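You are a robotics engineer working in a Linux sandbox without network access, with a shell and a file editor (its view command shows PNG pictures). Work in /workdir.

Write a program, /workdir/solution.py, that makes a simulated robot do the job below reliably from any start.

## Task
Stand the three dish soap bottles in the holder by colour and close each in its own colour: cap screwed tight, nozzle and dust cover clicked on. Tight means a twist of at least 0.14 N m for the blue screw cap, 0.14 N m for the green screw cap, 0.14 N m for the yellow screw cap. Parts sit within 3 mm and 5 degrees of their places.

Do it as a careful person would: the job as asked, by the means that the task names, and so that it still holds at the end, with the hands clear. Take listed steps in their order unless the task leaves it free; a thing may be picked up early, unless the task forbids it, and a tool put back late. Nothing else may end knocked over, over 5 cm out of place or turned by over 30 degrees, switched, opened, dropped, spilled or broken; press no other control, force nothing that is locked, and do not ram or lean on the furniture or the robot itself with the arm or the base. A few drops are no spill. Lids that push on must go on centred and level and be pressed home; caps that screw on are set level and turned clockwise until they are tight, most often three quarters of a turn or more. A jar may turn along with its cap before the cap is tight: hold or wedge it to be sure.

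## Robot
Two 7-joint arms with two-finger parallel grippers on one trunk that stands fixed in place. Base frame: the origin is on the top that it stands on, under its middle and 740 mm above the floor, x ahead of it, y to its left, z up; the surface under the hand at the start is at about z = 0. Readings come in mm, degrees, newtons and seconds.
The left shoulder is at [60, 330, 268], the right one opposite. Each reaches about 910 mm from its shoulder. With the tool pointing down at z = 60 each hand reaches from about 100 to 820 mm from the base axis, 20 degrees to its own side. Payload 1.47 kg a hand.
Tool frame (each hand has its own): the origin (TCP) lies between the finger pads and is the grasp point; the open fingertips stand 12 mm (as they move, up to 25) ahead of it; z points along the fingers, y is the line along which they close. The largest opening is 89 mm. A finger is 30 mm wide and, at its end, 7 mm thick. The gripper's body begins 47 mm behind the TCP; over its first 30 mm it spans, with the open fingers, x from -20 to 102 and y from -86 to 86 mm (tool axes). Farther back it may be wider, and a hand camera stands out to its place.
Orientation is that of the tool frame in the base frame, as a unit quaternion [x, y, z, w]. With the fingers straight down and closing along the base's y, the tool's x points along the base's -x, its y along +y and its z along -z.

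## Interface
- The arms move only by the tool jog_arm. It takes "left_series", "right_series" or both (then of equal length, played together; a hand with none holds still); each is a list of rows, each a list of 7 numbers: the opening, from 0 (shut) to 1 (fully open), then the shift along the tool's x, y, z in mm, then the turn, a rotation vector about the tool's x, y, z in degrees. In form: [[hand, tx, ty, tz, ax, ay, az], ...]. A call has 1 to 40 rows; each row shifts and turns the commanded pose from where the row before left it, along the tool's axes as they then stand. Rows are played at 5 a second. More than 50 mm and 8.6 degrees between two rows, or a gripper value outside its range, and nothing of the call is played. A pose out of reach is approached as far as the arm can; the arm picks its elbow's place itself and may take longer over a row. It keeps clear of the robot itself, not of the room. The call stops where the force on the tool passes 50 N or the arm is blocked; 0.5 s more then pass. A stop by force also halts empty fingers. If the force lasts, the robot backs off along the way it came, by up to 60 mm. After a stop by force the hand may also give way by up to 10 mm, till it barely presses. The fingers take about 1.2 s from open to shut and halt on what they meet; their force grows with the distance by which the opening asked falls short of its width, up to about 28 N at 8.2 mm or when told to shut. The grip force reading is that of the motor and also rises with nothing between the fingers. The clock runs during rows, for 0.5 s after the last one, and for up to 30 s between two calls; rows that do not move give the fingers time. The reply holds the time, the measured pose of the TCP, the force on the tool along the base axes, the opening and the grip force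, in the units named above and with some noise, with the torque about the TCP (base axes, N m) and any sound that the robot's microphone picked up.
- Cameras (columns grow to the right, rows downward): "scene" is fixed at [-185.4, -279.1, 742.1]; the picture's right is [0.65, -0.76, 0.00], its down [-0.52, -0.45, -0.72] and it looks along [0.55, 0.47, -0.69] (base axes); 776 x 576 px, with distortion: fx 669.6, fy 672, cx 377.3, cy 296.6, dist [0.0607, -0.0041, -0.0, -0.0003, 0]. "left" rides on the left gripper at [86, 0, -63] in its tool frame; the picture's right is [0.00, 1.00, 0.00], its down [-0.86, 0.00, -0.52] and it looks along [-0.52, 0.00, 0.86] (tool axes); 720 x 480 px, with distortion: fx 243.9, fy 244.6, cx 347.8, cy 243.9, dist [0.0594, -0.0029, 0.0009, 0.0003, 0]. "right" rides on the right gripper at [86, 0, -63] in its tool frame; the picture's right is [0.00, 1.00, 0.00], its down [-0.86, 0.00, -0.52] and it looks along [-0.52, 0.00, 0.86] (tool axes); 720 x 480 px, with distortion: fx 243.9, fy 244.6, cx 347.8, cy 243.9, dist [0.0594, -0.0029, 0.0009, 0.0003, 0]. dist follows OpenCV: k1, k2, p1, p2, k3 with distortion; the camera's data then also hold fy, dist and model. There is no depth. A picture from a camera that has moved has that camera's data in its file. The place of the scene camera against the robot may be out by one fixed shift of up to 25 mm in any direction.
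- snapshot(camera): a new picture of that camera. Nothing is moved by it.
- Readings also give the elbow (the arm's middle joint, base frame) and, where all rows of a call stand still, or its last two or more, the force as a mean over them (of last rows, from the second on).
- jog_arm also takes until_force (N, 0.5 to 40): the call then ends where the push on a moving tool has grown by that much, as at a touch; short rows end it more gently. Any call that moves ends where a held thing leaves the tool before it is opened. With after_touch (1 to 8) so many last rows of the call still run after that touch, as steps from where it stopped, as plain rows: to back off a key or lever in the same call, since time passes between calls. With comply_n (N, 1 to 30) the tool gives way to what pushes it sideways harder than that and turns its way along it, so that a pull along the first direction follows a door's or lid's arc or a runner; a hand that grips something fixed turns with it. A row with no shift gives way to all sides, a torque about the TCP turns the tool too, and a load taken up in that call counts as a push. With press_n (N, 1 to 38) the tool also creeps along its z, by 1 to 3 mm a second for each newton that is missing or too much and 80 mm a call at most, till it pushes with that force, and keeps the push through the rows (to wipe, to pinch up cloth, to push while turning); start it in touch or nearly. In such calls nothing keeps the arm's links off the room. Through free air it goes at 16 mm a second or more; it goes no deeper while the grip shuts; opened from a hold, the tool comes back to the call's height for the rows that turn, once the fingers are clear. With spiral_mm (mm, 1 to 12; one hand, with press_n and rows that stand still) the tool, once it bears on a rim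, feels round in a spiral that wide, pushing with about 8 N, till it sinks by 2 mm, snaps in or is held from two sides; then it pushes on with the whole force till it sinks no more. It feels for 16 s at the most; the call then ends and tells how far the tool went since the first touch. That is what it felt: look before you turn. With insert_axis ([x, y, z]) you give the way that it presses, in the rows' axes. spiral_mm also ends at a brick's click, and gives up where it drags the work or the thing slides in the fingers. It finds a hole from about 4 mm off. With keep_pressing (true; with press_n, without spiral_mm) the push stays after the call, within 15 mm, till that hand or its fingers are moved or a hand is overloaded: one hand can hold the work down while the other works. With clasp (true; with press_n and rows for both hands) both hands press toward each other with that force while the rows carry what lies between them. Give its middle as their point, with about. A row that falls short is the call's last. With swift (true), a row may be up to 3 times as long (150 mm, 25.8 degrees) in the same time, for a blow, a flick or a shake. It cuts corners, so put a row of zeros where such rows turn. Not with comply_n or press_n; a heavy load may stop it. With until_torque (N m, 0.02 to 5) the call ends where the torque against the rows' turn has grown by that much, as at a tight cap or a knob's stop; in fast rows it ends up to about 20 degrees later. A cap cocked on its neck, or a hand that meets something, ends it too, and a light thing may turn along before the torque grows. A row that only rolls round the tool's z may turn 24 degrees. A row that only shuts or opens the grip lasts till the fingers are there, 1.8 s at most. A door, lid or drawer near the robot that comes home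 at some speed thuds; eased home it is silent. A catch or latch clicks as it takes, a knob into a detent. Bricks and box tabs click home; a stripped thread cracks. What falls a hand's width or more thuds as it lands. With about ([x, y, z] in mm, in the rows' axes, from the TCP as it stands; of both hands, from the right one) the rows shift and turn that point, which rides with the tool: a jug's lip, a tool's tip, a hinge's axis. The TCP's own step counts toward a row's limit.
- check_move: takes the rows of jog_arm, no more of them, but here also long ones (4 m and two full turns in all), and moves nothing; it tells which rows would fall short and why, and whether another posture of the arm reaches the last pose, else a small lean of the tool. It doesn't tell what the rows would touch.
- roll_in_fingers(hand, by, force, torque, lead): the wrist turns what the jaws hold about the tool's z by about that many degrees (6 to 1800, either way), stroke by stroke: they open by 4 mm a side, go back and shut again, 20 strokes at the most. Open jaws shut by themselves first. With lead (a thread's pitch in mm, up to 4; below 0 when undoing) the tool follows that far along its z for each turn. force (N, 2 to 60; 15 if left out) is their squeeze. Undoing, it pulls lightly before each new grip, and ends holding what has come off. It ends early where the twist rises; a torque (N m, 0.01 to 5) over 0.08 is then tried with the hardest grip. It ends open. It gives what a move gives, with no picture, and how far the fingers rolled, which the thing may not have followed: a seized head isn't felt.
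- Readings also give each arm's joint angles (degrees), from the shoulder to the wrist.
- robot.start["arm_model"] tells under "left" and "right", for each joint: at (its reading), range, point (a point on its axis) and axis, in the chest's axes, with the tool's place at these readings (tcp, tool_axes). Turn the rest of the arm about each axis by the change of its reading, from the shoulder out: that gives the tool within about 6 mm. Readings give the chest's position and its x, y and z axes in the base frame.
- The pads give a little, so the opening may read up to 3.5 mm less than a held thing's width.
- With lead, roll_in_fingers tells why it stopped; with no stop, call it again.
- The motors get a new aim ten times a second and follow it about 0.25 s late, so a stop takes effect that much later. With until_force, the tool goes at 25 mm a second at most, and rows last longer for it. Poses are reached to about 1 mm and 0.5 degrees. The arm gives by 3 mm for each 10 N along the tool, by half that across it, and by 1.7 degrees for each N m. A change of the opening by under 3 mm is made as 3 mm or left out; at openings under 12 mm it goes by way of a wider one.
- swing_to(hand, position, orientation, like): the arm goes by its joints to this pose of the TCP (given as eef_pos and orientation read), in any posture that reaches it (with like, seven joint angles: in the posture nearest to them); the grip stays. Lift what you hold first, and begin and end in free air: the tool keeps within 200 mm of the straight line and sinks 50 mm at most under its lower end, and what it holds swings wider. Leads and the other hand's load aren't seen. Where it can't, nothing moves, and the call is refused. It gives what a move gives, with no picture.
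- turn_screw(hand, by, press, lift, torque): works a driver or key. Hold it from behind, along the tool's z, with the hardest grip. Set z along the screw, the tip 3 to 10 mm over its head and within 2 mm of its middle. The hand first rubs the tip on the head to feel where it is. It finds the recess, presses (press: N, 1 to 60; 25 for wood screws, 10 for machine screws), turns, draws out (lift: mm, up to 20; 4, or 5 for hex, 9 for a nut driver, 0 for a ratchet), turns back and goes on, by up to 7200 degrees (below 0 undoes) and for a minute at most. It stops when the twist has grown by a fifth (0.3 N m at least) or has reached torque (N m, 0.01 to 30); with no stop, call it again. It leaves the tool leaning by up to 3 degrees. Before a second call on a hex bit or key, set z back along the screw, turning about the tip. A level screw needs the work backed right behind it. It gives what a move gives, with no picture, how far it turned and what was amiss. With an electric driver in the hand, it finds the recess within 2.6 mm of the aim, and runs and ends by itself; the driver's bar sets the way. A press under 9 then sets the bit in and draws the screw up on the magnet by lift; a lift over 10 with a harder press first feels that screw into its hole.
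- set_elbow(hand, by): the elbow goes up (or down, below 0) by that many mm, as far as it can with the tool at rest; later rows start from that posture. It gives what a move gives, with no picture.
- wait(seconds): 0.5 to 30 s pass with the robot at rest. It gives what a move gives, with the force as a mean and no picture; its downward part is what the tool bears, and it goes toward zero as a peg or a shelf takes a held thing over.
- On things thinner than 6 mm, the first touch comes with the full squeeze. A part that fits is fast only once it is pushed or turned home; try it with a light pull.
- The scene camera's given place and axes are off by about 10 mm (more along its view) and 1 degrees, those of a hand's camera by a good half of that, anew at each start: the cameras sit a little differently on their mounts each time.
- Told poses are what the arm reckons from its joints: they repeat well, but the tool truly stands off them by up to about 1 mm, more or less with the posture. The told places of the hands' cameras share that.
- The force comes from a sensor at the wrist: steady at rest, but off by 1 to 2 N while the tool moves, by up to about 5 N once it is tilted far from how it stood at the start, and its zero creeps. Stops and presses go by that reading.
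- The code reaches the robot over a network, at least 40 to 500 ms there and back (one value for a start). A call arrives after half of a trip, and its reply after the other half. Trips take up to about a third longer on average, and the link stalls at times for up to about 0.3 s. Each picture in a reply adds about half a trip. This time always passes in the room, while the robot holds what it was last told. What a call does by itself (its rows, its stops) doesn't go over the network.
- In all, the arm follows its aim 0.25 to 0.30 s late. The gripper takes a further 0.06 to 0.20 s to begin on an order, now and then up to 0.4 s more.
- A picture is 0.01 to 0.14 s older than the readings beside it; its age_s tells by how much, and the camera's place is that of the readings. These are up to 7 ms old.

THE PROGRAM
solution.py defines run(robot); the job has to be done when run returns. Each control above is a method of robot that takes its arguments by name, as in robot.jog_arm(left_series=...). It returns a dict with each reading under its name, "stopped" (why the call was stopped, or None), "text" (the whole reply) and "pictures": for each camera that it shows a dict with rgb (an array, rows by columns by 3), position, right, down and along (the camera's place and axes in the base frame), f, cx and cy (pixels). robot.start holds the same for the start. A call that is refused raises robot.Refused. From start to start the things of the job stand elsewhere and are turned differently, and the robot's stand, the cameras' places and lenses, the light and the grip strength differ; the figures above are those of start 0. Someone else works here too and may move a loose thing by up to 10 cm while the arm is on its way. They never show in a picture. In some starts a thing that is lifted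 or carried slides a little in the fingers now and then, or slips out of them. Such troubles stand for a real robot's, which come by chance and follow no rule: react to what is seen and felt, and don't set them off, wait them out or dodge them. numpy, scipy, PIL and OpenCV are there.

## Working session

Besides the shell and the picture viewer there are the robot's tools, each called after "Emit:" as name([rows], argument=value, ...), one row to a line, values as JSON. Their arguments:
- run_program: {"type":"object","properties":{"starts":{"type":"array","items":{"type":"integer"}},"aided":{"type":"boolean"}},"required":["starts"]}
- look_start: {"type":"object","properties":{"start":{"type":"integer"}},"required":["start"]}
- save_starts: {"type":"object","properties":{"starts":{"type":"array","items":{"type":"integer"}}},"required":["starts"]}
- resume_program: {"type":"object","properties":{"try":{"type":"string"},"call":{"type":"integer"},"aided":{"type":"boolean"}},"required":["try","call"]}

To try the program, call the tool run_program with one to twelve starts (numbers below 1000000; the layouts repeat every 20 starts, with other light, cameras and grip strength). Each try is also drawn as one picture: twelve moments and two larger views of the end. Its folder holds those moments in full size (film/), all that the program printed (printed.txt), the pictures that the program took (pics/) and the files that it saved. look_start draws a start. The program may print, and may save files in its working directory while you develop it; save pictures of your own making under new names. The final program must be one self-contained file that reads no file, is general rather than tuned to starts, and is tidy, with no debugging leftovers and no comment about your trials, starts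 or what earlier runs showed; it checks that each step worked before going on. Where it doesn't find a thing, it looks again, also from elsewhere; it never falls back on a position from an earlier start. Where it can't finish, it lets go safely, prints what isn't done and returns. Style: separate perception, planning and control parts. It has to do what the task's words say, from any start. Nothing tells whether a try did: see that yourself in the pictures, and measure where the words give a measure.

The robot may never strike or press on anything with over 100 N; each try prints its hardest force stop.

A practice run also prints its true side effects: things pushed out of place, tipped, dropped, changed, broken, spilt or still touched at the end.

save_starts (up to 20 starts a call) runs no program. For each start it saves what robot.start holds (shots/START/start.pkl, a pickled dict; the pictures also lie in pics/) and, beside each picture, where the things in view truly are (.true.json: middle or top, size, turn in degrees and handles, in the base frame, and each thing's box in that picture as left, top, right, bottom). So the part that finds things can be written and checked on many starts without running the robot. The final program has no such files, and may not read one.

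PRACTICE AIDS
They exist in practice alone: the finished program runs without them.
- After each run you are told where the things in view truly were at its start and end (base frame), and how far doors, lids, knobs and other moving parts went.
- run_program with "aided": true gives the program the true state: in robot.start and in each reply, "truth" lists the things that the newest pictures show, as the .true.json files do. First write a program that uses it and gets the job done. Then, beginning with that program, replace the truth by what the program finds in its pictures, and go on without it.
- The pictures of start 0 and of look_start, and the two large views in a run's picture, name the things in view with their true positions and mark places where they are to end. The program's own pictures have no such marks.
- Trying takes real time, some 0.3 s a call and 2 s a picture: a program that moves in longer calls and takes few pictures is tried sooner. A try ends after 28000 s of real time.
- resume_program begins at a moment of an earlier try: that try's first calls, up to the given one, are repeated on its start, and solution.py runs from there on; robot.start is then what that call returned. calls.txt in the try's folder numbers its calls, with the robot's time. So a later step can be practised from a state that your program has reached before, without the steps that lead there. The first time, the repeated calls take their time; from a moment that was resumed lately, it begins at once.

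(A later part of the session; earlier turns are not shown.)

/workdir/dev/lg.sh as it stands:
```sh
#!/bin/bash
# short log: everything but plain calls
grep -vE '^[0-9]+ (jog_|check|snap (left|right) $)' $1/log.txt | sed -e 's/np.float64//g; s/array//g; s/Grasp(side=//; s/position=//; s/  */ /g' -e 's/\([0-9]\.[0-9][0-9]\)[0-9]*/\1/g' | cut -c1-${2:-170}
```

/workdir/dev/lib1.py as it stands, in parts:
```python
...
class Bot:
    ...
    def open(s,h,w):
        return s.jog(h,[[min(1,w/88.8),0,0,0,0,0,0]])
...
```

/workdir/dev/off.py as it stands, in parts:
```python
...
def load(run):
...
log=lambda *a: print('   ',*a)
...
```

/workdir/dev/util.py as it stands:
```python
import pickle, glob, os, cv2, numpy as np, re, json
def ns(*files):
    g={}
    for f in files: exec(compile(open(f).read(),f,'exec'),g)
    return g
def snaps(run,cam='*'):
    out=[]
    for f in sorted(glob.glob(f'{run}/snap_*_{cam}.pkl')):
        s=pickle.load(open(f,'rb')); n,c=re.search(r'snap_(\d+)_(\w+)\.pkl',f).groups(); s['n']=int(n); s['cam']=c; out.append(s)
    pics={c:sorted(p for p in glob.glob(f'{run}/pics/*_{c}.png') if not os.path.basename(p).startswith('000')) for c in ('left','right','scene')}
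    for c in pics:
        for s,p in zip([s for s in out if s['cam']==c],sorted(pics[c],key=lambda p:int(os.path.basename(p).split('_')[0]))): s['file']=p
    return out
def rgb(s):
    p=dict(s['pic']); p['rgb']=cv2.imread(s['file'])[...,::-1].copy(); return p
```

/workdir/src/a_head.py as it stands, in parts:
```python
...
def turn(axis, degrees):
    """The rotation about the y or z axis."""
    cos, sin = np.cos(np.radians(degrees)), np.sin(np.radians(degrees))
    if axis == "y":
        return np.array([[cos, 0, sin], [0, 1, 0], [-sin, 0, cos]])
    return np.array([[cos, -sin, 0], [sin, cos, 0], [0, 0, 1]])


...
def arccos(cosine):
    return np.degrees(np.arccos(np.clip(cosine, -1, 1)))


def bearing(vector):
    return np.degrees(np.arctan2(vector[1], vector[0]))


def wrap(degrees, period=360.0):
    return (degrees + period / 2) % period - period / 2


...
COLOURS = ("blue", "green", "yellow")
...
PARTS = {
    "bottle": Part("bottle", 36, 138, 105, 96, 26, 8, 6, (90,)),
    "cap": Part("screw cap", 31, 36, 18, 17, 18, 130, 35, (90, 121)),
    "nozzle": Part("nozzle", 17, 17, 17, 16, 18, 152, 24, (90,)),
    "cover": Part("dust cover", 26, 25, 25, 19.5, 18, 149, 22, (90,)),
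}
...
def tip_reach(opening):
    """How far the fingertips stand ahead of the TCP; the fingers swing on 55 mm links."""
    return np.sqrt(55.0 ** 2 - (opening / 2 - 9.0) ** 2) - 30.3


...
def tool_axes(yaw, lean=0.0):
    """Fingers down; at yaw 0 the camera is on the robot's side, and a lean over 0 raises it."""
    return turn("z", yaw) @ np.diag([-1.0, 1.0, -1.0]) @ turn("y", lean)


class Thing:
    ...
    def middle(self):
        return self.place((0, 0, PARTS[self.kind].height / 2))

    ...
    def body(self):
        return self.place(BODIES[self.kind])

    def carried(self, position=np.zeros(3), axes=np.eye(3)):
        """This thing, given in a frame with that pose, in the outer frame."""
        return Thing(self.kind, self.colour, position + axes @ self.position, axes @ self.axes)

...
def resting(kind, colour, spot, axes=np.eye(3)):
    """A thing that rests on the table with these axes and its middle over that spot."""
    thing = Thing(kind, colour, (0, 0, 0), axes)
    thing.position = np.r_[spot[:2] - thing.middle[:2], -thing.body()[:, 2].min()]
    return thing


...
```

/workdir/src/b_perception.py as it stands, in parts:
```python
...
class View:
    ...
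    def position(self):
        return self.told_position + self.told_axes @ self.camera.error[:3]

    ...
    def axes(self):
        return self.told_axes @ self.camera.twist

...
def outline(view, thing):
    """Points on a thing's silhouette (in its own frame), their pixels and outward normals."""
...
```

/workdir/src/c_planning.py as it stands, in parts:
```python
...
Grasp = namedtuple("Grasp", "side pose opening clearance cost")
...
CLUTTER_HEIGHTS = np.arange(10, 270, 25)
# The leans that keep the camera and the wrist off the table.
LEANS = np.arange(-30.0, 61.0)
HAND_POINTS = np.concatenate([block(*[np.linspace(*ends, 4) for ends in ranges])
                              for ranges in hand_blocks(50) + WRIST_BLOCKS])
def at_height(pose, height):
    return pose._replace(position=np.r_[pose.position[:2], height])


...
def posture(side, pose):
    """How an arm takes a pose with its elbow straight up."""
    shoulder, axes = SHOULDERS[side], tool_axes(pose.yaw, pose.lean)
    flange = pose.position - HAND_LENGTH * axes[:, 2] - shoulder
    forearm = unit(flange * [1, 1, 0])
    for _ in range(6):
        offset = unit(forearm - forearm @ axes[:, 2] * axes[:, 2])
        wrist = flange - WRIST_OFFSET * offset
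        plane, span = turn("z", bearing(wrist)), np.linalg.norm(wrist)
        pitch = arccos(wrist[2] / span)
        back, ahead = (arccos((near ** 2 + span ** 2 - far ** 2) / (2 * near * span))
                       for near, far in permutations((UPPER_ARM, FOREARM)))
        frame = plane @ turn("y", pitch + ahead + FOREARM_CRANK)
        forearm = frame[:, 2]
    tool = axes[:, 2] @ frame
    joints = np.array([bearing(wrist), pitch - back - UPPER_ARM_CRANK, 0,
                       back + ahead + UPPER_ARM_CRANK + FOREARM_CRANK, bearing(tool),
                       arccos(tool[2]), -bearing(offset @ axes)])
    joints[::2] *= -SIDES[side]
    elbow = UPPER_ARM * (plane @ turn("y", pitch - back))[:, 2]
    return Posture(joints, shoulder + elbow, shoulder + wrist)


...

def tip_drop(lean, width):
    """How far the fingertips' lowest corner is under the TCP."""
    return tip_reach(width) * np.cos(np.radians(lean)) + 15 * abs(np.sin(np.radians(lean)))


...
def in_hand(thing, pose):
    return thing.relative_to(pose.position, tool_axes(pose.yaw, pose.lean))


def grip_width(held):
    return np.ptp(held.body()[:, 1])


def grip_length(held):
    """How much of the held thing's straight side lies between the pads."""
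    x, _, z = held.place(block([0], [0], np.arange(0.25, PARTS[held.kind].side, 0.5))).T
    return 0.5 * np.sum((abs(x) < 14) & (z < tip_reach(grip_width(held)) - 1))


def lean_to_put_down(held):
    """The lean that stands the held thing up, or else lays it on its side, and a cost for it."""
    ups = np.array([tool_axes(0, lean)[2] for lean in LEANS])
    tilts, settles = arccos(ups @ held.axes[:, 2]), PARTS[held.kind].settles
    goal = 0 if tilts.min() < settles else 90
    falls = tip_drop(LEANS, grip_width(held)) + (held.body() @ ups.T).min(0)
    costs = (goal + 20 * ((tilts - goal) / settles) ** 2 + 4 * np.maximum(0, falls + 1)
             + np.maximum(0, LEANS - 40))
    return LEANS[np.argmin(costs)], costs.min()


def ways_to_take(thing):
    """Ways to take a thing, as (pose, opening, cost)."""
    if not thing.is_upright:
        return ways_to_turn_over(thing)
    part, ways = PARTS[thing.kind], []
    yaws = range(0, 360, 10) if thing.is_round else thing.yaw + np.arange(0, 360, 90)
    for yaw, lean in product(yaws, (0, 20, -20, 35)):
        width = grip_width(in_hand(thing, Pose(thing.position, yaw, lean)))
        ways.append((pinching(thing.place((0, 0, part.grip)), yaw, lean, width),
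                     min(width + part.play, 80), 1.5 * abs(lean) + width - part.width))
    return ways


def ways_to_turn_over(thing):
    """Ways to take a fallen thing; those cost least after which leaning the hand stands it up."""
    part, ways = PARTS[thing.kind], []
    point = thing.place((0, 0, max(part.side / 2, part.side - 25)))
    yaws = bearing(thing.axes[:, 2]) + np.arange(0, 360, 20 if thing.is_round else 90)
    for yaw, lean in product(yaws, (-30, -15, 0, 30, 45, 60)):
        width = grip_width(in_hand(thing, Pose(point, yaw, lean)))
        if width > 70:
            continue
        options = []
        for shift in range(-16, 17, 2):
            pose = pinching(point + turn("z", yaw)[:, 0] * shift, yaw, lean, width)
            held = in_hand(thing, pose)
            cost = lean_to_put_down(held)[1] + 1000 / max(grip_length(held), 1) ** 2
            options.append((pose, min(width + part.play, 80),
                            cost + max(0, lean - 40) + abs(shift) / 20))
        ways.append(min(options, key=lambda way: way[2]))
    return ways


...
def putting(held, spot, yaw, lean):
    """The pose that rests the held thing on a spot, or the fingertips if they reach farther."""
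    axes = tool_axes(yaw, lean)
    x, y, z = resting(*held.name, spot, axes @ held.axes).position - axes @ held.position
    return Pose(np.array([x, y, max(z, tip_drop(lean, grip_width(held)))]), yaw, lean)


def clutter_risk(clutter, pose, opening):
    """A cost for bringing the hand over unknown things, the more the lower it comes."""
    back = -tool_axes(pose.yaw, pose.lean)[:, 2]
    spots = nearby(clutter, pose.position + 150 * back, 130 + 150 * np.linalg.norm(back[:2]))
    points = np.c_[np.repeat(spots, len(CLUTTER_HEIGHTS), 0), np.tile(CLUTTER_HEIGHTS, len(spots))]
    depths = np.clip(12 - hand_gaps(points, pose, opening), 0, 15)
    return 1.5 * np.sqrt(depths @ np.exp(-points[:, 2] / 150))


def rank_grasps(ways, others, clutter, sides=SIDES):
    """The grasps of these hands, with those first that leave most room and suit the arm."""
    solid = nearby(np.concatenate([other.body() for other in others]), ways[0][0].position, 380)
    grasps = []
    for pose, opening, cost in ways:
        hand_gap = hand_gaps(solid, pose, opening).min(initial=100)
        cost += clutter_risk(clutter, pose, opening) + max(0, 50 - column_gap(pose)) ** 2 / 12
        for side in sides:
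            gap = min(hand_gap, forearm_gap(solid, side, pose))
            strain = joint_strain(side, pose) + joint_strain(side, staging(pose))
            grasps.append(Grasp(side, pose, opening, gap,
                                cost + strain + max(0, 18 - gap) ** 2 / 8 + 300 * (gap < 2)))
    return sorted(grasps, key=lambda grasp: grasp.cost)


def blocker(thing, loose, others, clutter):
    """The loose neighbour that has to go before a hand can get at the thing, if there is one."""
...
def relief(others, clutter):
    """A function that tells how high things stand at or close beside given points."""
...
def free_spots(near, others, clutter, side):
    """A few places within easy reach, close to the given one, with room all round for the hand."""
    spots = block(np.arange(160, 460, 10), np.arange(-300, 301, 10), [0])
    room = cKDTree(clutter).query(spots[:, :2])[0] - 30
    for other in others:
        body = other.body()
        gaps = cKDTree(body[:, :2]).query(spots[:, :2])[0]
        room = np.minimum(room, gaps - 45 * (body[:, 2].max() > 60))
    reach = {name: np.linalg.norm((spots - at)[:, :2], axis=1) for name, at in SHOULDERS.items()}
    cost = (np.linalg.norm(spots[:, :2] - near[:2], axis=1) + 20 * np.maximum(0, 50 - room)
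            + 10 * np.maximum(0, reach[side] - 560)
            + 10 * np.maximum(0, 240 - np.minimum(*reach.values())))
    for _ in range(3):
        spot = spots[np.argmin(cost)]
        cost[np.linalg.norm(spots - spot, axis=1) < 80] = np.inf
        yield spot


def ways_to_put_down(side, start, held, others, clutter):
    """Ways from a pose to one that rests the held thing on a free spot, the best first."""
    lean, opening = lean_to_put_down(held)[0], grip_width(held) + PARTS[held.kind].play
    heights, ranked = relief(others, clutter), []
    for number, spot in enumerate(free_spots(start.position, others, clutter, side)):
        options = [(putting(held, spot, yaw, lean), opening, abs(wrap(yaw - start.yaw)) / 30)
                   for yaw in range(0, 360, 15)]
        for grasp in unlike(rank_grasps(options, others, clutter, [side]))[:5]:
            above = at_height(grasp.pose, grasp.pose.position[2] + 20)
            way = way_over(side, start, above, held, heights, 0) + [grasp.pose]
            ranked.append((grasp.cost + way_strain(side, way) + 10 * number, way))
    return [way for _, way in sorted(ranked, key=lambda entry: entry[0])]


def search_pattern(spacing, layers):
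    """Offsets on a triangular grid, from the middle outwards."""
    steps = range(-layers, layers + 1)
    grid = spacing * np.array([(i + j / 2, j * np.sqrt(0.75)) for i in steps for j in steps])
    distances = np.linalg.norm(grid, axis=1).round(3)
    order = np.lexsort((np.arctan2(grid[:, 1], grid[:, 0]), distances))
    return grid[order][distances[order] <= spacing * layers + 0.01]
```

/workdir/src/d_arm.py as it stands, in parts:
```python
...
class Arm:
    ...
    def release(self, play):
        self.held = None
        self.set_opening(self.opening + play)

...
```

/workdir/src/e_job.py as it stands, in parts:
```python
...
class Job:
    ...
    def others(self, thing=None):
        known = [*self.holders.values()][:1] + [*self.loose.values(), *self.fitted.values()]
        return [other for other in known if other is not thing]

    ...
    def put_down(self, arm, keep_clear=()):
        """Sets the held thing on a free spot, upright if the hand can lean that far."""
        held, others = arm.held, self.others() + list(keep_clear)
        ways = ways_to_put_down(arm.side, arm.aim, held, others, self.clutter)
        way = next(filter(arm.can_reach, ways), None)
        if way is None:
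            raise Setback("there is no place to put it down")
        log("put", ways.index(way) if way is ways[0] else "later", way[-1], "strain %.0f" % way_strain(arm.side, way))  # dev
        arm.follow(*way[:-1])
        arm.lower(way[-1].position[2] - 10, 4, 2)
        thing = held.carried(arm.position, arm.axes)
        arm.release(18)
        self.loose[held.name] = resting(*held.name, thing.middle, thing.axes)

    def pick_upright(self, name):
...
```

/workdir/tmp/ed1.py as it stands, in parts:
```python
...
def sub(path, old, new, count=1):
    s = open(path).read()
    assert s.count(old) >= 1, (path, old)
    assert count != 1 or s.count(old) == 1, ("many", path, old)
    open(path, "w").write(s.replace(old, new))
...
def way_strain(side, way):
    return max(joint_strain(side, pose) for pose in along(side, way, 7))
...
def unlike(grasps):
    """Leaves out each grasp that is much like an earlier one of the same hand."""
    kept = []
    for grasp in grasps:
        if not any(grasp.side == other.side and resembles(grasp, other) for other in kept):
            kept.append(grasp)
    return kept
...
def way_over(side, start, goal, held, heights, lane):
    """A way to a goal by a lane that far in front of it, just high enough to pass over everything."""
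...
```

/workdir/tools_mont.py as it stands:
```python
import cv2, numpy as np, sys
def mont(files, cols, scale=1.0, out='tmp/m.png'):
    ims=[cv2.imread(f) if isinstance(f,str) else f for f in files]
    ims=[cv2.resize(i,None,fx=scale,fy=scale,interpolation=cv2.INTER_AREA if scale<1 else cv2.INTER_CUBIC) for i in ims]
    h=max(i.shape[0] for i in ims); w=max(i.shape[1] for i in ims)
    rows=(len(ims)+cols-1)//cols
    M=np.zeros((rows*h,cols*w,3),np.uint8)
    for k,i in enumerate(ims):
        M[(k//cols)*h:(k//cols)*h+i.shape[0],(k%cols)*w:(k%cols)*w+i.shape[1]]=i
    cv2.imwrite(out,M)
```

View /workdir/runs/025_start4/film.png

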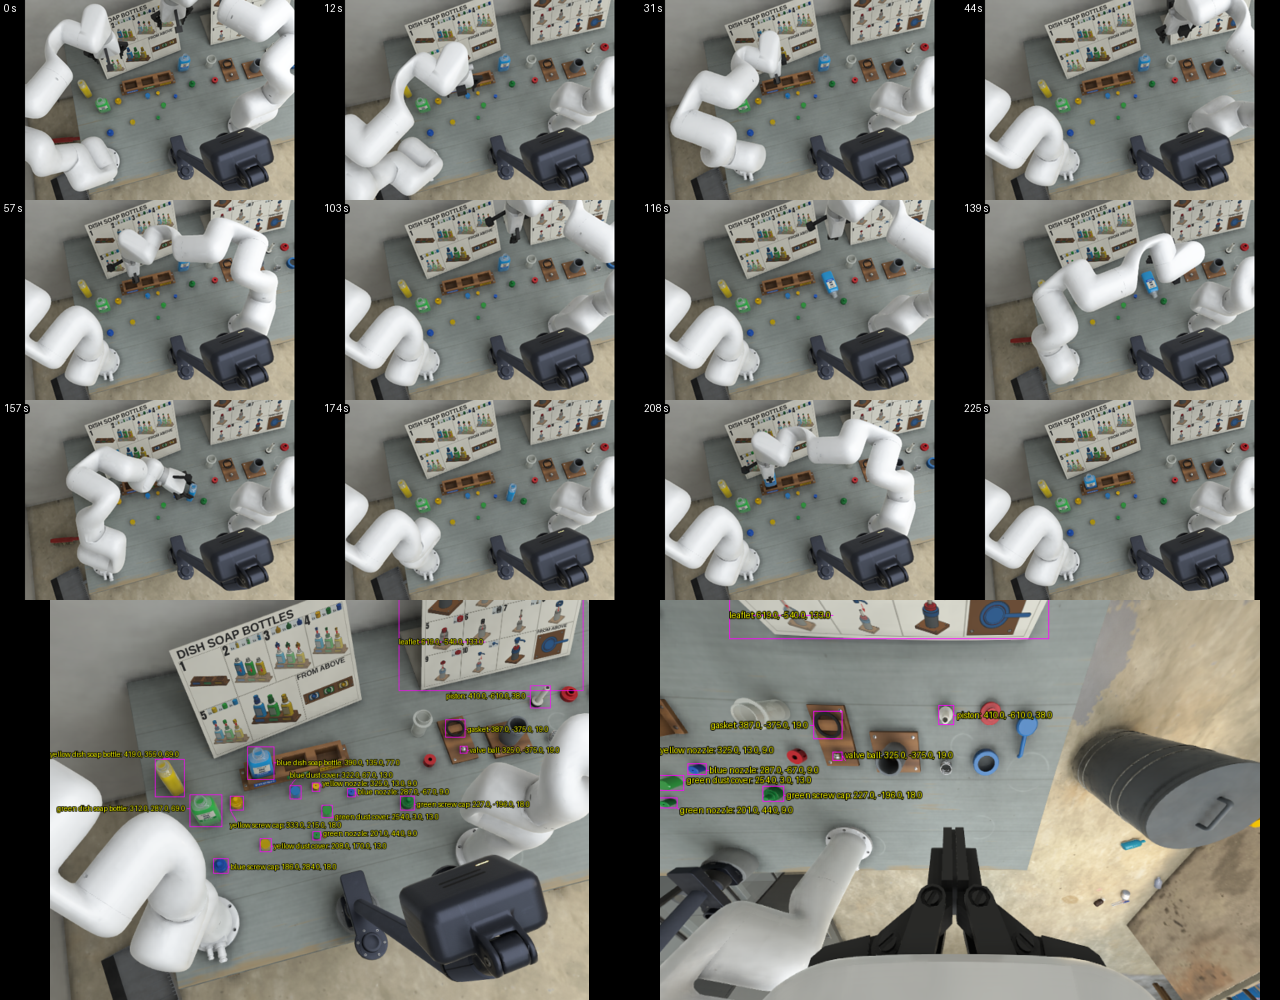

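Emit:
resume_program(try="024_start10", call=52, aided=true)

```text
start 10: the program ran to its end; ended at 4971 s after 2340 calls; force stops 0; side effects: dp barrel tipped; dp barrel was pushed out of place; dp cage was pushed out of place; picture: runs/026_start10/film.png
truly, at the start (base frame, mm): blue dish soap bottle middle [374.0, -205.0, 69.0], turned -21.0 degrees; green dish soap bottle middle [396.0, 251.0, 69.0], turned 71.0 degrees; yellow dish soap bottle middle [376.0, 372.0, 69.0], turned -17.0 degrees; blue screw cap middle [268.0, 346.0, 18.0], turned -20.0 degrees; blue nozzle middle [268.0, 58.0, 9.0], turned 71.0 degrees; blue dust cover middle [218.0, 101.0, 13.0], turned -7.0 degrees; green screw cap middle [270.0, -126.0, 18.0], turned 98.0 degrees; green nozzle middle [175.0, 169.0, 9.0], turned -105.0 degrees; green dust cover middle [182.0, -20.0, 13.0], turned 167.0 degrees; yellow screw cap middle [301.0, 269.0, 18.0], turned 166.0 degrees; yellow nozzle middle [271.0, 2.0, 9.0], turned -140.0 degrees; yellow dust cover middle [48.0, 150.0, 13.0], turned 8.0 degrees; leaflet middle [566.0, 92.0, 133.0], turned -91.0 degrees; pump barrel middle [360.0, -285.0, 42.0], turned -90.0 degrees; ball cage middle [270.0, -285.0, 9.0], turned -90.0 degrees; gasket middle [337.0, -375.0, 19.0], turned -90.0 degrees
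truly, at the end (base frame, mm): blue dish soap bottle middle [198.0, -132.0, 18.0], turned -45.0 degrees; green dish soap bottle middle [396.0, 251.0, 69.0], turned 71.0 degrees; yellow dish soap bottle middle [376.0, 372.0, 69.0], turned -17.0 degrees; blue screw cap middle [268.0, 346.0, 18.0], turned -20.0 degrees; blue nozzle middle [268.0, 58.0, 9.0], turned 71.0 degrees; blue dust cover middle [218.0, 101.0, 13.0], turned -7.0 degrees; green screw cap middle [282.0, -139.0, 18.0], turned 92.0 degrees; green nozzle middle [175.0, 169.0, 9.0], turned -105.0 degrees; green dust cover middle [182.0, -20.0, 13.0], turned 167.0 degrees; yellow screw cap middle [301.0, 269.0, 18.0], turned 166.0 degrees; yellow nozzle middle [271.0, 2.0, 9.0], turned -140.0 degrees; yellow dust cover middle [48.0, 150.0, 13.0], turned 8.0 degrees; piston middle [360.0, -610.0, 38.0], turned -90.0 degrees; leaflet middle [569.0, -540.0, 133.0], turned -90.0 degrees; gasket middle [337.0, -375.0, 19.0], turned -90.0 degrees; valve ball middle [275.0, -375.0, 19.0], turned -90.0 degrees
blue bottle: it isn't where it was
blue bottle: it won't stand up
blue bottle: it won't stand up
blue bottle: it won't stand up
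blue bottle: it won't stand up
blue bottle: it won't stand up
blue bottle: it won't stand up
blue bottle: it won't stand up
```

Emit:
resume_program(try="024_start15", call=91, aided=true)

```text
start 15: the program ran to its end; ended at 919 s after 376 calls; force stops 0; side effects: none; picture: runs/027_start15/film.png
truly, at the start (base frame, mm): blue dish soap bottle middle [434.0, -181.0, 69.0], turned -55.0 degrees; green dish soap bottle middle [365.0, 198.0, 69.0], turned 85.0 degrees; yellow dish soap bottle middle [259.0, 365.0, 69.0], turned -163.0 degrees; blue screw cap middle [238.0, 278.0, 18.0], turned -177.0 degrees; blue nozzle middle [322.0, -172.0, 9.0], turned 58.0 degrees; blue dust cover middle [97.0, 0.0, 13.0], turned -108.0 degrees; green screw cap middle [269.0, -162.0, 18.0], turned -3.0 degrees; green nozzle middle [196.0, 97.0, 9.0], turned -82.0 degrees; green dust cover middle [210.0, -17.0, 13.0], turned -164.0 degrees; yellow screw cap middle [238.0, 218.0, 18.0], turned 105.0 degrees; yellow nozzle middle [256.0, 60.0, 9.0], turned -81.0 degrees; yellow dust cover middle [291.0, 217.0, 13.0], turned -58.0 degrees; leaflet middle [570.0, 108.0, 133.0], turned -92.0 degrees; pump barrel middle [360.0, -335.0, 42.0], turned -90.0 degrees; ball cage middle [270.0, -335.0, 9.0], turned -90.0 degrees; gasket middle [337.0, -425.0, 19.0], turned -90.0 degrees
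truly, at the end (base frame, mm): blue dish soap bottle middle [340.0, 86.0, 77.0], turned 90.0 degrees; green dish soap bottle middle [340.0, -1.0, 77.0], turned -90.0 degrees; yellow dish soap bottle middle [178.0, 44.0, 36.0], turned -60.0 degrees; blue screw cap middle [238.0, 278.0, 18.0], turned -177.0 degrees; blue nozzle middle [322.0, -172.0, 9.0], turned 58.0 degrees; blue dust cover middle [97.0, 0.0, 13.0], turned -108.0 degrees; green screw cap middle [269.0, -162.0, 18.0], turned -3.0 degrees; green nozzle middle [196.0, 97.0, 9.0], turned -82.0 degrees; green dust cover middle [211.0, -18.0, 13.0], turned -163.0 degrees; yellow screw cap middle [238.0, 218.0, 18.0], turned 105.0 degrees; yellow nozzle middle [256.0, 60.0, 9.0], turned -81.0 degrees; yellow dust cover middle [291.0, 217.0, 13.0], turned -58.0 degrees; leaflet middle [569.0, -590.0, 133.0], turned -90.0 degrees; piston middle [360.0, -660.0, 38.0], turned -90.0 degrees; gasket middle [337.0, -425.0, 19.0], turned -90.0 degrees; valve ball middle [275.0, -425.0, 19.0], turned -90.0 degrees
yellow bottle: it isn't where it was
yellow bottle: it isn't where it was
yellow bottle: it isn't where it was
yellow bottle: it isn't where it was
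yellow bottle: it isn't where it was
yellow bottle: it isn't where it was
yellow bottle: it isn't where it was
yellow bottle: the fingers met something
```

Emit:
resume_program(try="024_start10", call=270, aided=true)

```text
start 10: the program ran to its end; ended at 615 s after 32 calls; force stops 0; side effects: dp barrel tipped; dp barrel was pushed out of place; dp cage was pushed out of place; picture: runs/028_start10/film.png
truly, at the start (base frame, mm): blue dish soap bottle middle [374.0, -205.0, 69.0], turned -21.0 degrees; green dish soap bottle middle [396.0, 251.0, 69.0], turned 71.0 degrees; yellow dish soap bottle middle [376.0, 372.0, 69.0], turned -17.0 degrees; blue screw cap middle [268.0, 346.0, 18.0], turned -20.0 degrees; blue nozzle middle [268.0, 58.0, 9.0], turned 71.0 degrees; blue dust cover middle [218.0, 101.0, 13.0], turned -7.0 degrees; green screw cap middle [270.0, -126.0, 18.0], turned 98.0 degrees; green nozzle middle [175.0, 169.0, 9.0], turned -105.0 degrees; green dust cover middle [182.0, -20.0, 13.0], turned 167.0 degrees; yellow screw cap middle [301.0, 269.0, 18.0], turned 166.0 degrees; yellow nozzle middle [271.0, 2.0, 9.0], turned -140.0 degrees; yellow dust cover middle [48.0, 150.0, 13.0], turned 8.0 degrees; leaflet middle [566.0, 92.0, 133.0], turned -91.0 degrees; pump barrel middle [360.0, -285.0, 42.0], turned -90.0 degrees; ball cage middle [270.0, -285.0, 9.0], turned -90.0 degrees; gasket middle [337.0, -375.0, 19.0], turned -90.0 degrees
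truly, at the end (base frame, mm): blue dish soap bottle middle [309.0, -279.0, 19.0], turned -21.0 degrees; green dish soap bottle middle [340.0, 51.0, 77.0], turned -90.0 degrees; yellow dish soap bottle middle [341.0, -35.0, 77.0], turned -90.0 degrees; blue screw cap middle [268.0, 346.0, 18.0], turned -20.0 degrees; blue nozzle middle [268.0, 58.0, 9.0], turned 71.0 degrees; blue dust cover middle [218.0, 101.0, 13.0], turned -7.0 degrees; green screw cap middle [270.0, -126.0, 18.0], turned 98.0 degrees; green nozzle middle [175.0, 169.0, 9.0], turned -105.0 degrees; green dust cover middle [182.0, -20.0, 13.0], turned 167.0 degrees; yellow screw cap middle [301.0, 269.0, 18.0], turned 166.0 degrees; yellow nozzle middle [271.0, 2.0, 9.0], turned -140.0 degrees; yellow dust cover middle [48.0, 150.0, 13.0], turned 8.0 degrees; piston middle [360.0, -610.0, 38.0], turned -90.0 degrees; leaflet middle [569.0, -540.0, 133.0], turned -90.0 degrees; gasket middle [337.0, -375.0, 19.0], turned -90.0 degrees; valve ball middle [275.0, -375.0, 19.0], turned -90.0 degrees
```

```bash
cd /workdir; for r in $(ls -d runs/02[678]*); do echo "--- $r"; dev/lg.sh $r 170 | grep -vE "^[0-9]+ swin|^marks" | head -50; done
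```

```text
--- runs/026_start10
resumed [('/workdir/runs/024_start10/job_052.pkl', 'blue bottle')]
===== blue bottle
search 2.82 (([ 319.7, -254.9, 18. ]), ([0.4, 0.9, 0. ]))
located ('bottle', 'blue') [ 309.6 -281.6 18. ] tilt 90 dir -111 true ([309.0, -279.0, 19.0], 89, -21.0)
grasp 'right', pose=Pose(([ 307.4, -287.5, 28.9]), yaw=(-110.64), lean=-30), opening=80, clearance=(53.08), cost=(144.59))
confirm bottle blue sight 0.66 share 0.50 [ 309.6 -281.6 18. ] [0.5 4.7 0. ] turned 0.4
SETBACK blue bottle it isn't where it was
===== blue bottle
search 5.58 (([ 319.7, -255.1, 18. ]), ([0.3, 0.9, 0. ]))
located ('bottle', 'blue') [ 311.3 -277.6 18. ] tilt 90 dir -110 true ([309.0, -279.0, 19.0], 89, -21.0)
grasp 'left', pose=Pose(([ 309.8, -281.7, 28.7]), yaw=(69.59), lean=45), opening=80, clearance=(51.05), cost=(150.43))
confirm bottle blue sight 0.75 share 0.98 [ 311.3 -277.6 18. ] [-1.7 0.5 0. ] turned 1.6
held [-58.9 0. -44.2] 56.24 56.1
put 0 Pose(([ 196.4, -132. , 29.4]), yaw=30, lean=(44.0)) strain 1
46 snap left [('blue dish soap bottle', [201.0, -129.0, 18.0], 90), ('green screw cap', [282.0, -139.0, 18.0], 0)]
search 8.29 (([ 223. , -113.7, 18. ]), ([0.8, 0.6, 0. ]))
located ('bottle', 'blue') [ 203.6 -128. 18. ] tilt 90 dir -144 true ([201.0, -129.0, 18.0], 90, -54.0)
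grasp 'left', pose=Pose(([ 198.5, -131.8, 28.9]), yaw=(36.34), lean=30), opening=80, clearance=(26.68), cost=(92.38))
confirm bottle blue sight 1.00 share 0.98 [ 203.6 -128. 18. ] [0.1 1.4 0. ] turned 0.2
held [-70. 0. -28.1] 56.22 56.1
put 0 Pose(([ 195.9, -134. , 28.9]), yaw=45, lean=(30.0)) strain 1
84 snap left [('blue dish soap bottle', [198.0, -131.0, 18.0], 90)]
search 10.96 (([ 217.7, -112.9, 18. ]), ([0.7, 0.7, 0. ]))
located ('bottle', 'blue') [ 200.8 -130.1 18. ] tilt 90 dir -135 true ([198.0, -131.0, 18.0], 90, -45.0)
grasp 'right', pose=Pose(([ 194.7, -136.2, 27.4]), yaw=(-134.78), lean=-15), opening=80, clearance=(16.97), cost=(92.22))
confirm bottle blue sight 1.00 share 0.91 [ 200.8 -130.1 18. ] [0.4 0.8 0. ] turned 0.0
held [ 76.8 0. -11. ] 56.41 56.1
put 0 Pose(([ 194.4, -135.8, 27.3]), yaw=225, lean=(-15.0)) strain 1
search 10.73 (([ 218.1, -113.3, 18. ]), ([0.7, 0.7, 0. ]))
located ('bottle', 'blue') [ 201.1 -130.3 18. ] tilt 90 dir -135 true ([199.0, -132.0, 18.0], 90, -45.0)
grasp 'left', pose=Pose(([ 196.6, -134.9, 28.9]), yaw=(45.14), lean=30), opening=80, clearance=(24.87), cost=(92.15))
confirm bottle blue sight 1.00 share 0.97 [ 201.1 -130.3 18. ] [-0.4 1.1 0. ] turned 0.2
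held [-70.6 0. -28.1] 56.20 56.1
put 0 Pose(([ 195.7, -134.4, 29. ]), yaw=45, lean=(30.0)) strain 1
search 10.54 (([ 217.1, -113.1, 18. ]), ([0.7, 0.7, 0. ]))
located ('bottle', 'blue') [ 200.3 -130.4 18. ] tilt 90 dir -134 true ([198.0, -132.0, 18.0], 90, -44.0)
grasp 'right', pose=Pose(([ 194.3, -136.6, 27.4]), yaw=(-134.19), lean=-15), opening=80, clearance=(17.89), cost=(92.09))
confirm bottle blue sight 1.00 share 0.88 [ 200.3 -130.4 18. ] [0.6 1.1 0. ] turned 0.0
held [ 77.3 0. -11.4] 56.63 56.1
put 0 Pose(([ 193.7, -135.9, 27.3]), yaw=225, lean=(-15.0)) strain 1
search 10.95 (([ 217.6, -112.7, 18. ]), ([0.7, 0.7, 0. ]))
located ('bottle', 'blue') [ 200.9 -129.9 18. ] tilt 90 dir -134 true ([198.0, -131.0, 18.0], 90, -45.0)
grasp 'left', pose=Pose(([ 196.4, -134.4, 28.9]), yaw=(45.54), lean=30), opening=80, clearance=(24.44), cost=(92.14))
confirm bottle blue sight 1.00 share 0.97 [ 200.9 -129.9 18. ] [-0.5 1.3 0. ] turned 0.3
held [-70.6 0. -27.8] 56.38 56.1
put 0 Pose(([ 195.8, -134.4, 29.2]), yaw=45, lean=(30.0)) strain 1
search 10.92 (([ 217.6, -113.5, 18. ]), ([0.7, 0.7, 0. ]))
located ('bottle', 'blue') [ 200.7 -130.8 18. ] tilt 90 dir -135 true ([198.0, -132.0, 18.0], 90, -45.0)
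grasp 'right', pose=Pose(([ 194.6, -136.9, 27.4]), yaw=(-134.51), lean=-15), opening=80, clearance=(17.38), cost=(92.14))
confirm bottle blue sight 1.00 share 0.89 [ 200.7 -130.8 18. ] [0.7 1.2 0. ] turned 0.0
--- runs/027_start15
resumed [('/workdir/runs/024_start15/job_091.pkl', 'yellow bottle')]
===== yellow bottle
search 2.26 (([216.9, 353.4, 28.1]), ([-1. , -0.1, 0. ]))
located ('bottle', 'yellow') [216.9 353.4 28.1] tilt 90 dir -173 true ([214.0, 353.0, 28.0], 90, 6.0)
grasp 'left', pose=Pose(([211.9, 352.8, 38.4]), yaw=(-173.38), lean=-30), opening=(62.00), clearance=(20.39), cost=(128.12))
confirm bottle yellow sight 0.78 share 0.93 [216.9 353.4 28.1] [ 0.6 -0.9 0. ] turned 0.1
held [ 70. 0. -27.7] 36.05 36.0
put 0 Pose(([298.5, 305.3, 39.4]), yaw=105, lean=(-30.0)) strain 1
25 snap left [('yellow dish soap bottle', [299.0, 302.0, 28.0], 90)]
search 4.57 (([299.2, 302. , 28.1]), ([-0.2, 1. , 0. ]))
located ('bottle', 'yellow') [299.2 302. 28.1] tilt 90 dir 104 true ([299.0, 302.0, 28.0], 90, -75.0)
grasp 'right', pose=Pose(([298. , 306.9, 38.4]), yaw=(284.04), lean=30), opening=(62.00), clearance=(11.89), cost=(99.13))
confirm bottle yellow sight 1.00 share 0.87 [299.2 302. 28.1] [-0.5 -1.5 0. ] turned 0.7
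held [-69.3 0. -28.1] 36.11 36.0
put 0 Pose(([177.4, 44.4, 38.4]), yaw=300, lean=(30.0)) strain 1
54 snap right [('yellow dish soap bottle', [178.0, 44.0, 36.0], 108)]
search 1.96 (([173.7, 46.6, 28.1]), ([-0.4, 0.9, 0. ]))
located ('bottle', 'yellow') [173.7 46.6 28.1] tilt 90 dir 116 true ([178.0, 44.0, 36.0], 108, -60.0)
grasp 'right', pose=Pose(([171.4, 51.1, 38.4]), yaw=(116.46), lean=-30), opening=(62.0), clearance=(10.25), cost=(99.47))
confirm bottle yellow sight 0.81 share 0.26 [173.7 46.6 28.1] [-1. -0.4 0. ] turned 1.3
SETBACK yellow bottle it isn't where it was
===== yellow bottle
search 2.11 (([177. , 42.1, 28.1]), ([-0.5, 0.9, 0. ]))
located ('bottle', 'yellow') [177. 42.1 28.1] tilt 90 dir 120 true ([178.0, 44.0, 36.0], 108, -60.0)
grasp 'right', pose=Pose(([174.5, 46.5, 38.4]), yaw=(299.69), lean=30), opening=(62.00), clearance=(11.97), cost=(96.73))
confirm bottle yellow sight 1.00 share 0.45 [177. 42.1 28.1] [ 6.7 -12. 0. ] turned 1.4
SETBACK yellow bottle it isn't where it was
===== yellow bottle
search 2.03 (([173. , 48.5, 28.1]), ([-0.4, 0.9, 0. ]))
located ('bottle', 'yellow') [173. 48.5 28.1] tilt 90 dir 116 true ([178.0, 44.0, 36.0], 108, -60.0)
grasp 'left', pose=Pose(([169.5, 55.5, 39.6]), yaw=(116.38), lean=-15), opening=(62.0), clearance=(6.62), cost=(108.50))
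confirm bottle yellow sight 1.00 share 0.43 [173. 48.5 28.1] [0.7 1. 0. ] turned 2.0
SETBACK yellow bottle it isn't where it was
===== yellow bottle
search 2.05 (([173.9, 47.2, 28.1]), ([-0.4, 0.9, 0. ]))
located ('bottle', 'yellow') [173.9 47.2 28.1] tilt 90 dir 117 true ([178.0, 44.0, 36.0], 108, -60.0)
grasp 'right', pose=Pose(([167.6, 59.8, 39.6]), yaw=(296.66), lean=-15), opening=(62.00), clearance=(4.38), cost=(119.67))
confirm bottle yellow sight 1.00 share 0.41 [173.9 47.2 28.1] [ 11.7 -23. 0. ] turned 0.5
SETBACK yellow bottle it isn't where it was
===== yellow bottle
search 1.95 (([177.2, 42.1, 28.1]), ([-0.5, 0.9, 0. ]))
located ('bottle', 'yellow') [177.2 42.1 28.1] tilt 90 dir 120 true ([178.0, 44.0, 36.0], 108, -60.0)
grasp 'left', pose=Pose(([171.7, 51.6, 40. ]), yaw=(119.87), lean=0), opening=(62.0), clearance=(6.69), cost=(111.93))
confirm bottle yellow sight 1.00 share 0.49 [177.2 42.1 28.1] [ 2.6 -5.2 0. ] turned 1.8
SETBACK yellow bottle it isn't where it was
===== yellow bottle
search 2.06 (([177.2, 42. , 28.1]), ([-0.5, 0.9, 0. ]))
located ('bottle', 'yellow') [177.2 42. 28.1] tilt 90 dir 120 true ([178.0, 44.0, 36.0], 108, -60.0)
grasp 'right', pose=Pose(([171.7, 51.5, 40. ]), yaw=(299.98), lean=0), opening=(62.00), clearance=(6.73), cost=(111.40))
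confirm bottle yellow sight 1.00 share 0.35 [177.2 42. 28.1] [ 8.1 -12.3 0. ] turned 1.6
--- runs/028_start10
resumed [('/workdir/runs/024_start10/job_270.pkl', 'yellow bottle')]
===== yellow bottle
search 2.74 (([339.3, 141.6, 109. ]), ([0., 0., 1.]))
located ('bottle', 'yellow') [339.3 141.6 109. ] tilt 0 dir 0 true ([339.0, 142.0, 109.0], 0, -57.0)
grasp 'left', pose=Pose(([339.3, 141.6, 148. ]), yaw=(120.48), lean=0), opening=(62.0), clearance=(36.22), cost=(0.42))
confirm bottle yellow sight 1.00 share 0.96 [339.3 141.6 109. ] [ 1.2 -0.5 0. ] turned 2.0
confirm bottle yellow sight 1.00 share 0.99 [339.3 141.6 109. ] [ 1.3 -1.1 0. ] turned 2.9
held [ 0.1 0. 107.7] 36.49 36.0
tap bottle [0. 0.] depth 32.2 off [0.1 0.1]
top bottle yellow 0.7
real time 70 cpu 5
```

```bash
cd /workdir; cat > tmp/ed2.py <<'E'
import sys; sys.path.insert(0,'tmp')
from ed1 import *
sub(C, '''# The leans that keep the camera and the wrist off the table.
LEANS = np.arange(-30.0, 61.0)
''', '''LEANS = np.arange(-30.0, 91.0)
UPS = np.array([tool_axes(0, lean)[2] for lean in LEANS])
''')
sub(C, '''def tip_drop(lean, width):
    """How far the fingertips' lowest corner is under the TCP."""
    return tip_reach(width) * np.cos(np.radians(lean)) + 15 * abs(np.sin(np.radians(lean)))
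''', '''def hand_drop(lean, width):
    """How high the TCP has to stay for fingertips and wrist to keep off the table."""
    cos, sin = np.cos(np.radians(lean)), np.abs(np.sin(np.radians(lean)))
    return np.maximum(tip_reach(width) * cos + 15 * sin, 65 * sin - 77 * cos)
''')
s=open(C).read().replace("tip_drop(","hand_drop("); open(C,"w").write(s)
s=open(C).read(); i,j=s.index("def lean_to_put_down("),s.index("def ways_to_take(")
s=s[:i]+'''def lean_to_put_down(held, tilt):
    """The lean that brings the held thing nearest to that tilt, and a cost for it."""
    misses = (arccos(UPS @ held.axes[:, 2]) - tilt) / PARTS[held.kind].settles
    falls = hand_drop(LEANS, grip_width(held)) + (held.body() @ UPS.T).min(0)
    costs = (tilt + 20 * misses ** 2 + 100 * (np.abs(misses) > 1) + 4 * np.maximum(0, falls + 1)
             + 0.7 * np.maximum(0, LEANS - 40))
    return LEANS[np.argmin(costs)], costs.min()


'''+s[j:]
i,j=s.index("def ways_to_put_down("),s.index("def search_pattern(")
s=s[:i]+'''def places_to_put_down(side, start, held, lean, others, clutter):
    """Grasps with that lean which rest the held thing on a free spot, the best first."""
    taken = cKDTree(np.concatenate([other.body()[:, :2] for other in others] + [clutter]))
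    opening, grasps = grip_width(held) + 18, []
    for number, spot in enumerate(free_spots(start.position, others, clutter, side)):
        options = []
        for yaw in range(0, 360, 15):
            pose = putting(held, spot, yaw, lean)
            gap = taken.query(let_down(held, pose).body()[:, :2])[0].min()
            options.append((pose, opening, 8 * number + abs(wrap(yaw - start.yaw)) / 30
                            + crowding(gap - 4)))
        grasps += rank_grasps(options, others, clutter, [side])
    return unlike(sorted(grasps, key=lambda grasp: grasp.cost))


def ways_to_put_down(side, start, held, others, clutter):
    """Ways that stand the held thing up, and then those that lay it well for the next grasp."""
    heights, ranked = relief(others, clutter), []
    for tilt in (0, 90):
        lean, lean_cost = lean_to_put_down(held, tilt)
        if lean_cost > tilt + 100:
            continue
        for grasp in places_to_put_down(side, start, held, lean, others, clutter)[:24 if tilt else 12]:
            above = at_height(grasp.pose, grasp.pose.position[2] + 20)
            way = way_over(side, start, above, held, heights, 0) + [grasp.pose]
            cost = tilt + grasp.cost + way_strain(side, way)
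            if tilt:
                cost += rank_grasps(ways_to_take(let_down(held, grasp.pose)), others, clutter)[0].cost
            ranked.append((cost, way))
        ranked.sort(key=lambda entry: entry[0])
        while ranked and (tilt or ranked[0][0] < 100):
            log("putting", tilt, "cost %.0f" % ranked[0][0])  # dev
            yield ranked.pop(0)[1]
    yield from (way for _, way in ranked)


'''+s[j:]
open(C,"w").write(s)
sub(C, "        while ranked and (tilt or ranked[0][0] < 100):", "        while ranked and ranked[0][0] < 100:")
sub(C, "    yield from (way for _, way in ranked)", "    log('putting late', [round(c) for c, _ in ranked[:3]])  # dev\n    yield from (way for _, way in ranked)")
sub(C, '''            cost = lean_to_put_down(held)[1] + 1000 / max(grip_length(held), 1) ** 2
''', '''            cost = min(lean_to_put_down(held, tilt)[1] for tilt in (0, 90))
            cost += 1000 / max(grip_length(held), 1) ** 2
''')
sub(C, '''def clutter_risk(''', '''def let_down(held, pose):
    """The held thing as it rests on the table when the hand opens in that pose."""
    thing = held.carried(pose.position, tool_axes(pose.yaw, pose.lean))
    return resting(*held.name, thing.middle, thing.axes)


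def crowding(gap):
    return max(0, 18 - gap) ** 2 / 8 + 300 * (gap < 2)


def clutter_risk(''')
sub(C, '''            grasps.append(Grasp(side, pose, opening, gap,
                                cost + strain + max(0, 18 - gap) ** 2 / 8 + 300 * (gap < 2)))
''', '''            grasps.append(Grasp(side, pose, opening, gap, cost + strain + crowding(gap)))
''')
sub(C, '''    for _ in range(3):
        spot = spots[np.argmin(cost)]
        cost[np.linalg.norm(spots - spot, axis=1) < 80] = np.inf''', '''    for _ in range(6):
        spot = spots[np.argmin(cost)]
        cost[np.linalg.norm(spots - spot, axis=1) < 60] = np.inf''')
sub(E, '''        log("put", ways.index(way) if way is ways[0] else "later", way[-1]''', '''        log("put", way[-1]''')
sub(E, '''        thing = held.carried(arm.position, arm.axes)
        arm.release(18)
        self.loose[held.name] = resting(*held.name, thing.middle, thing.axes)
''', '''        arm.release(18)
        self.loose[held.name] = let_down(held, arm.aim._replace(position=arm.position))
''')
E
python3 tmp/ed2.py; cat > dev/plan_sim.py <<'E'
"""offline: how does the planner right fallen things?  usage: plan_sim.py kind count seed"""
import sys; sys.path.insert(0,'/workdir/dev')
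from off import *
G=outline.__globals__; notes=[]; G['log']=lambda *a: notes.append(a)
kind,count,seed=sys.argv[1],int(sys.argv[2]),int(sys.argv[3]); rng=np.random.default_rng(seed)
def world(path):
    d=pickle.load(open(path,'rb')); return {k:{n:Thing(*t) for n,t in d[k].items()} for k in ('holders','loose','fitted')},d['clutter']
files=[p for p in sorted(glob.glob('/workdir/runs/02[2-4]*/job_*.pkl'))]
def step_of(w): return len(w['fitted'])
W=[]
for p in files:
    try: w,c=world(p)
    except Exception: continue
    if len(w['holders'])==2 and len(w['loose'])+len(w['fitted'])==12 and list(PARTS)[len(w['fitted'])//3]==kind: W.append((p,w,c))
stats=Counter()
for k in range(count):
    p,w,clutter=W[rng.integers(len(W))]; holder=w['holders']['left']
    name=next(n for n in product(PARTS,COLOURS) if n not in w['fitted']); orig=w['loose'][name]
    loose=[t for n,t in w['loose'].items() if n!=name]; others=[holder]+loose+list(w['fitted'].values())
    tree=cKDTree(np.concatenate([o.body()[:,:2] for o in others]+[clutter]))
    while True:
        s=rng.random(); spot=(1-s)*orig.position[:2]+s*(holder.position[:2]-[70,0])+rng.normal(0,45,2)
        tilt=rng.choice(PARTS[kind].lies+((180,) if kind in('nozzle','cover') else ()))
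        th=resting(*name,spot,turn('z',rng.uniform(0,360))@turn('y',tilt)@turn('z',rng.choice([0,90,90]) if kind=='bottle' else 0))
        if tree.query(th.body()[:,:2])[0].min()>3 and th.middle[1]<385: break
    line='%s %s tilt%d dir%d:'%(p.split('/')[3][4:],th.middle[:2].round(),tilt,bearing(th.axes[:,2])); t0=time.time(); res='LOOP'
    for n in range(4):
        nb=blocker(th,loose,others,clutter)
        if nb: line+=' move-%s'%nb.kind; loose.remove(nb); others.remove(nb); continue
        g=rank_grasps(ways_to_take(th),others,clutter)[0]; held=in_hand(th,g.pose); notes.clear()
        line+=' pick %s l%d gap%.0f c%.0f'%(g.side[0],g.pose.lean,g.clearance,g.cost)
        if g.clearance<=0: res='NOGRASP'; break
        way=next(ways_to_put_down(g.side,g.pose,held,others,clutter),None)
        if way is None: res='NOPUT'; break
        th=let_down(held,way[-1]); tl=arccos(th.axes[2,2])
        line+=' put %s l%d t%.0f %s;'%(th.middle[:2].round(),way[-1].lean,tl,notes[-1][-1])
        if tl<PARTS[kind].settles: res='ok%d'%(n+1); break
        tl=min(PARTS[kind].lies,key=lambda a:abs(a-tl)); sp=np.degrees(np.arctan2(th.axes[2,1],-th.axes[2,0]))
        th=resting(*name,th.middle,turn('z',bearing(th.axes[:,2]))@turn('y',tl)@turn('z',90*round(sp/90)))
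    stats[res]+=1; print(res,line,'%.0fs'%(time.time()-t0),flush=True)
print(stats)
E
(python3 dev/plan_sim.py bottle 25 1 > tmp/ps1.txt 2>&1 &  python3 dev/plan_sim.py bottle 25 2 > tmp/ps2.txt 2>&1; wait); cat tmp/ps1.txt tmp/ps2.txt | cut -c1-230
```

```text
Traceback (most recent call last):
  File "/workdir/dev/plan_sim.py", line 14, in <module>
    if len(w['holders'])==2 and len(w['loose'])+len(w['fitted'])==12 and list(PARTS)[len(w['fitted'])//3]==kind: W.append((p,w,c))
                                                                         ~~~~~~~~~~~^^^^^^^^^^^^^^^^^^^^^
IndexError: list index out of range
Traceback (most recent call last):
  File "/workdir/dev/plan_sim.py", line 14, in <module>
    if len(w['holders'])==2 and len(w['loose'])+len(w['fitted'])==12 and list(PARTS)[len(w['fitted'])//3]==kind: W.append((p,w,c))
                                                                         ~~~~~~~~~~~^^^^^^^^^^^^^^^^^^^^^
IndexError: list index out of range
```

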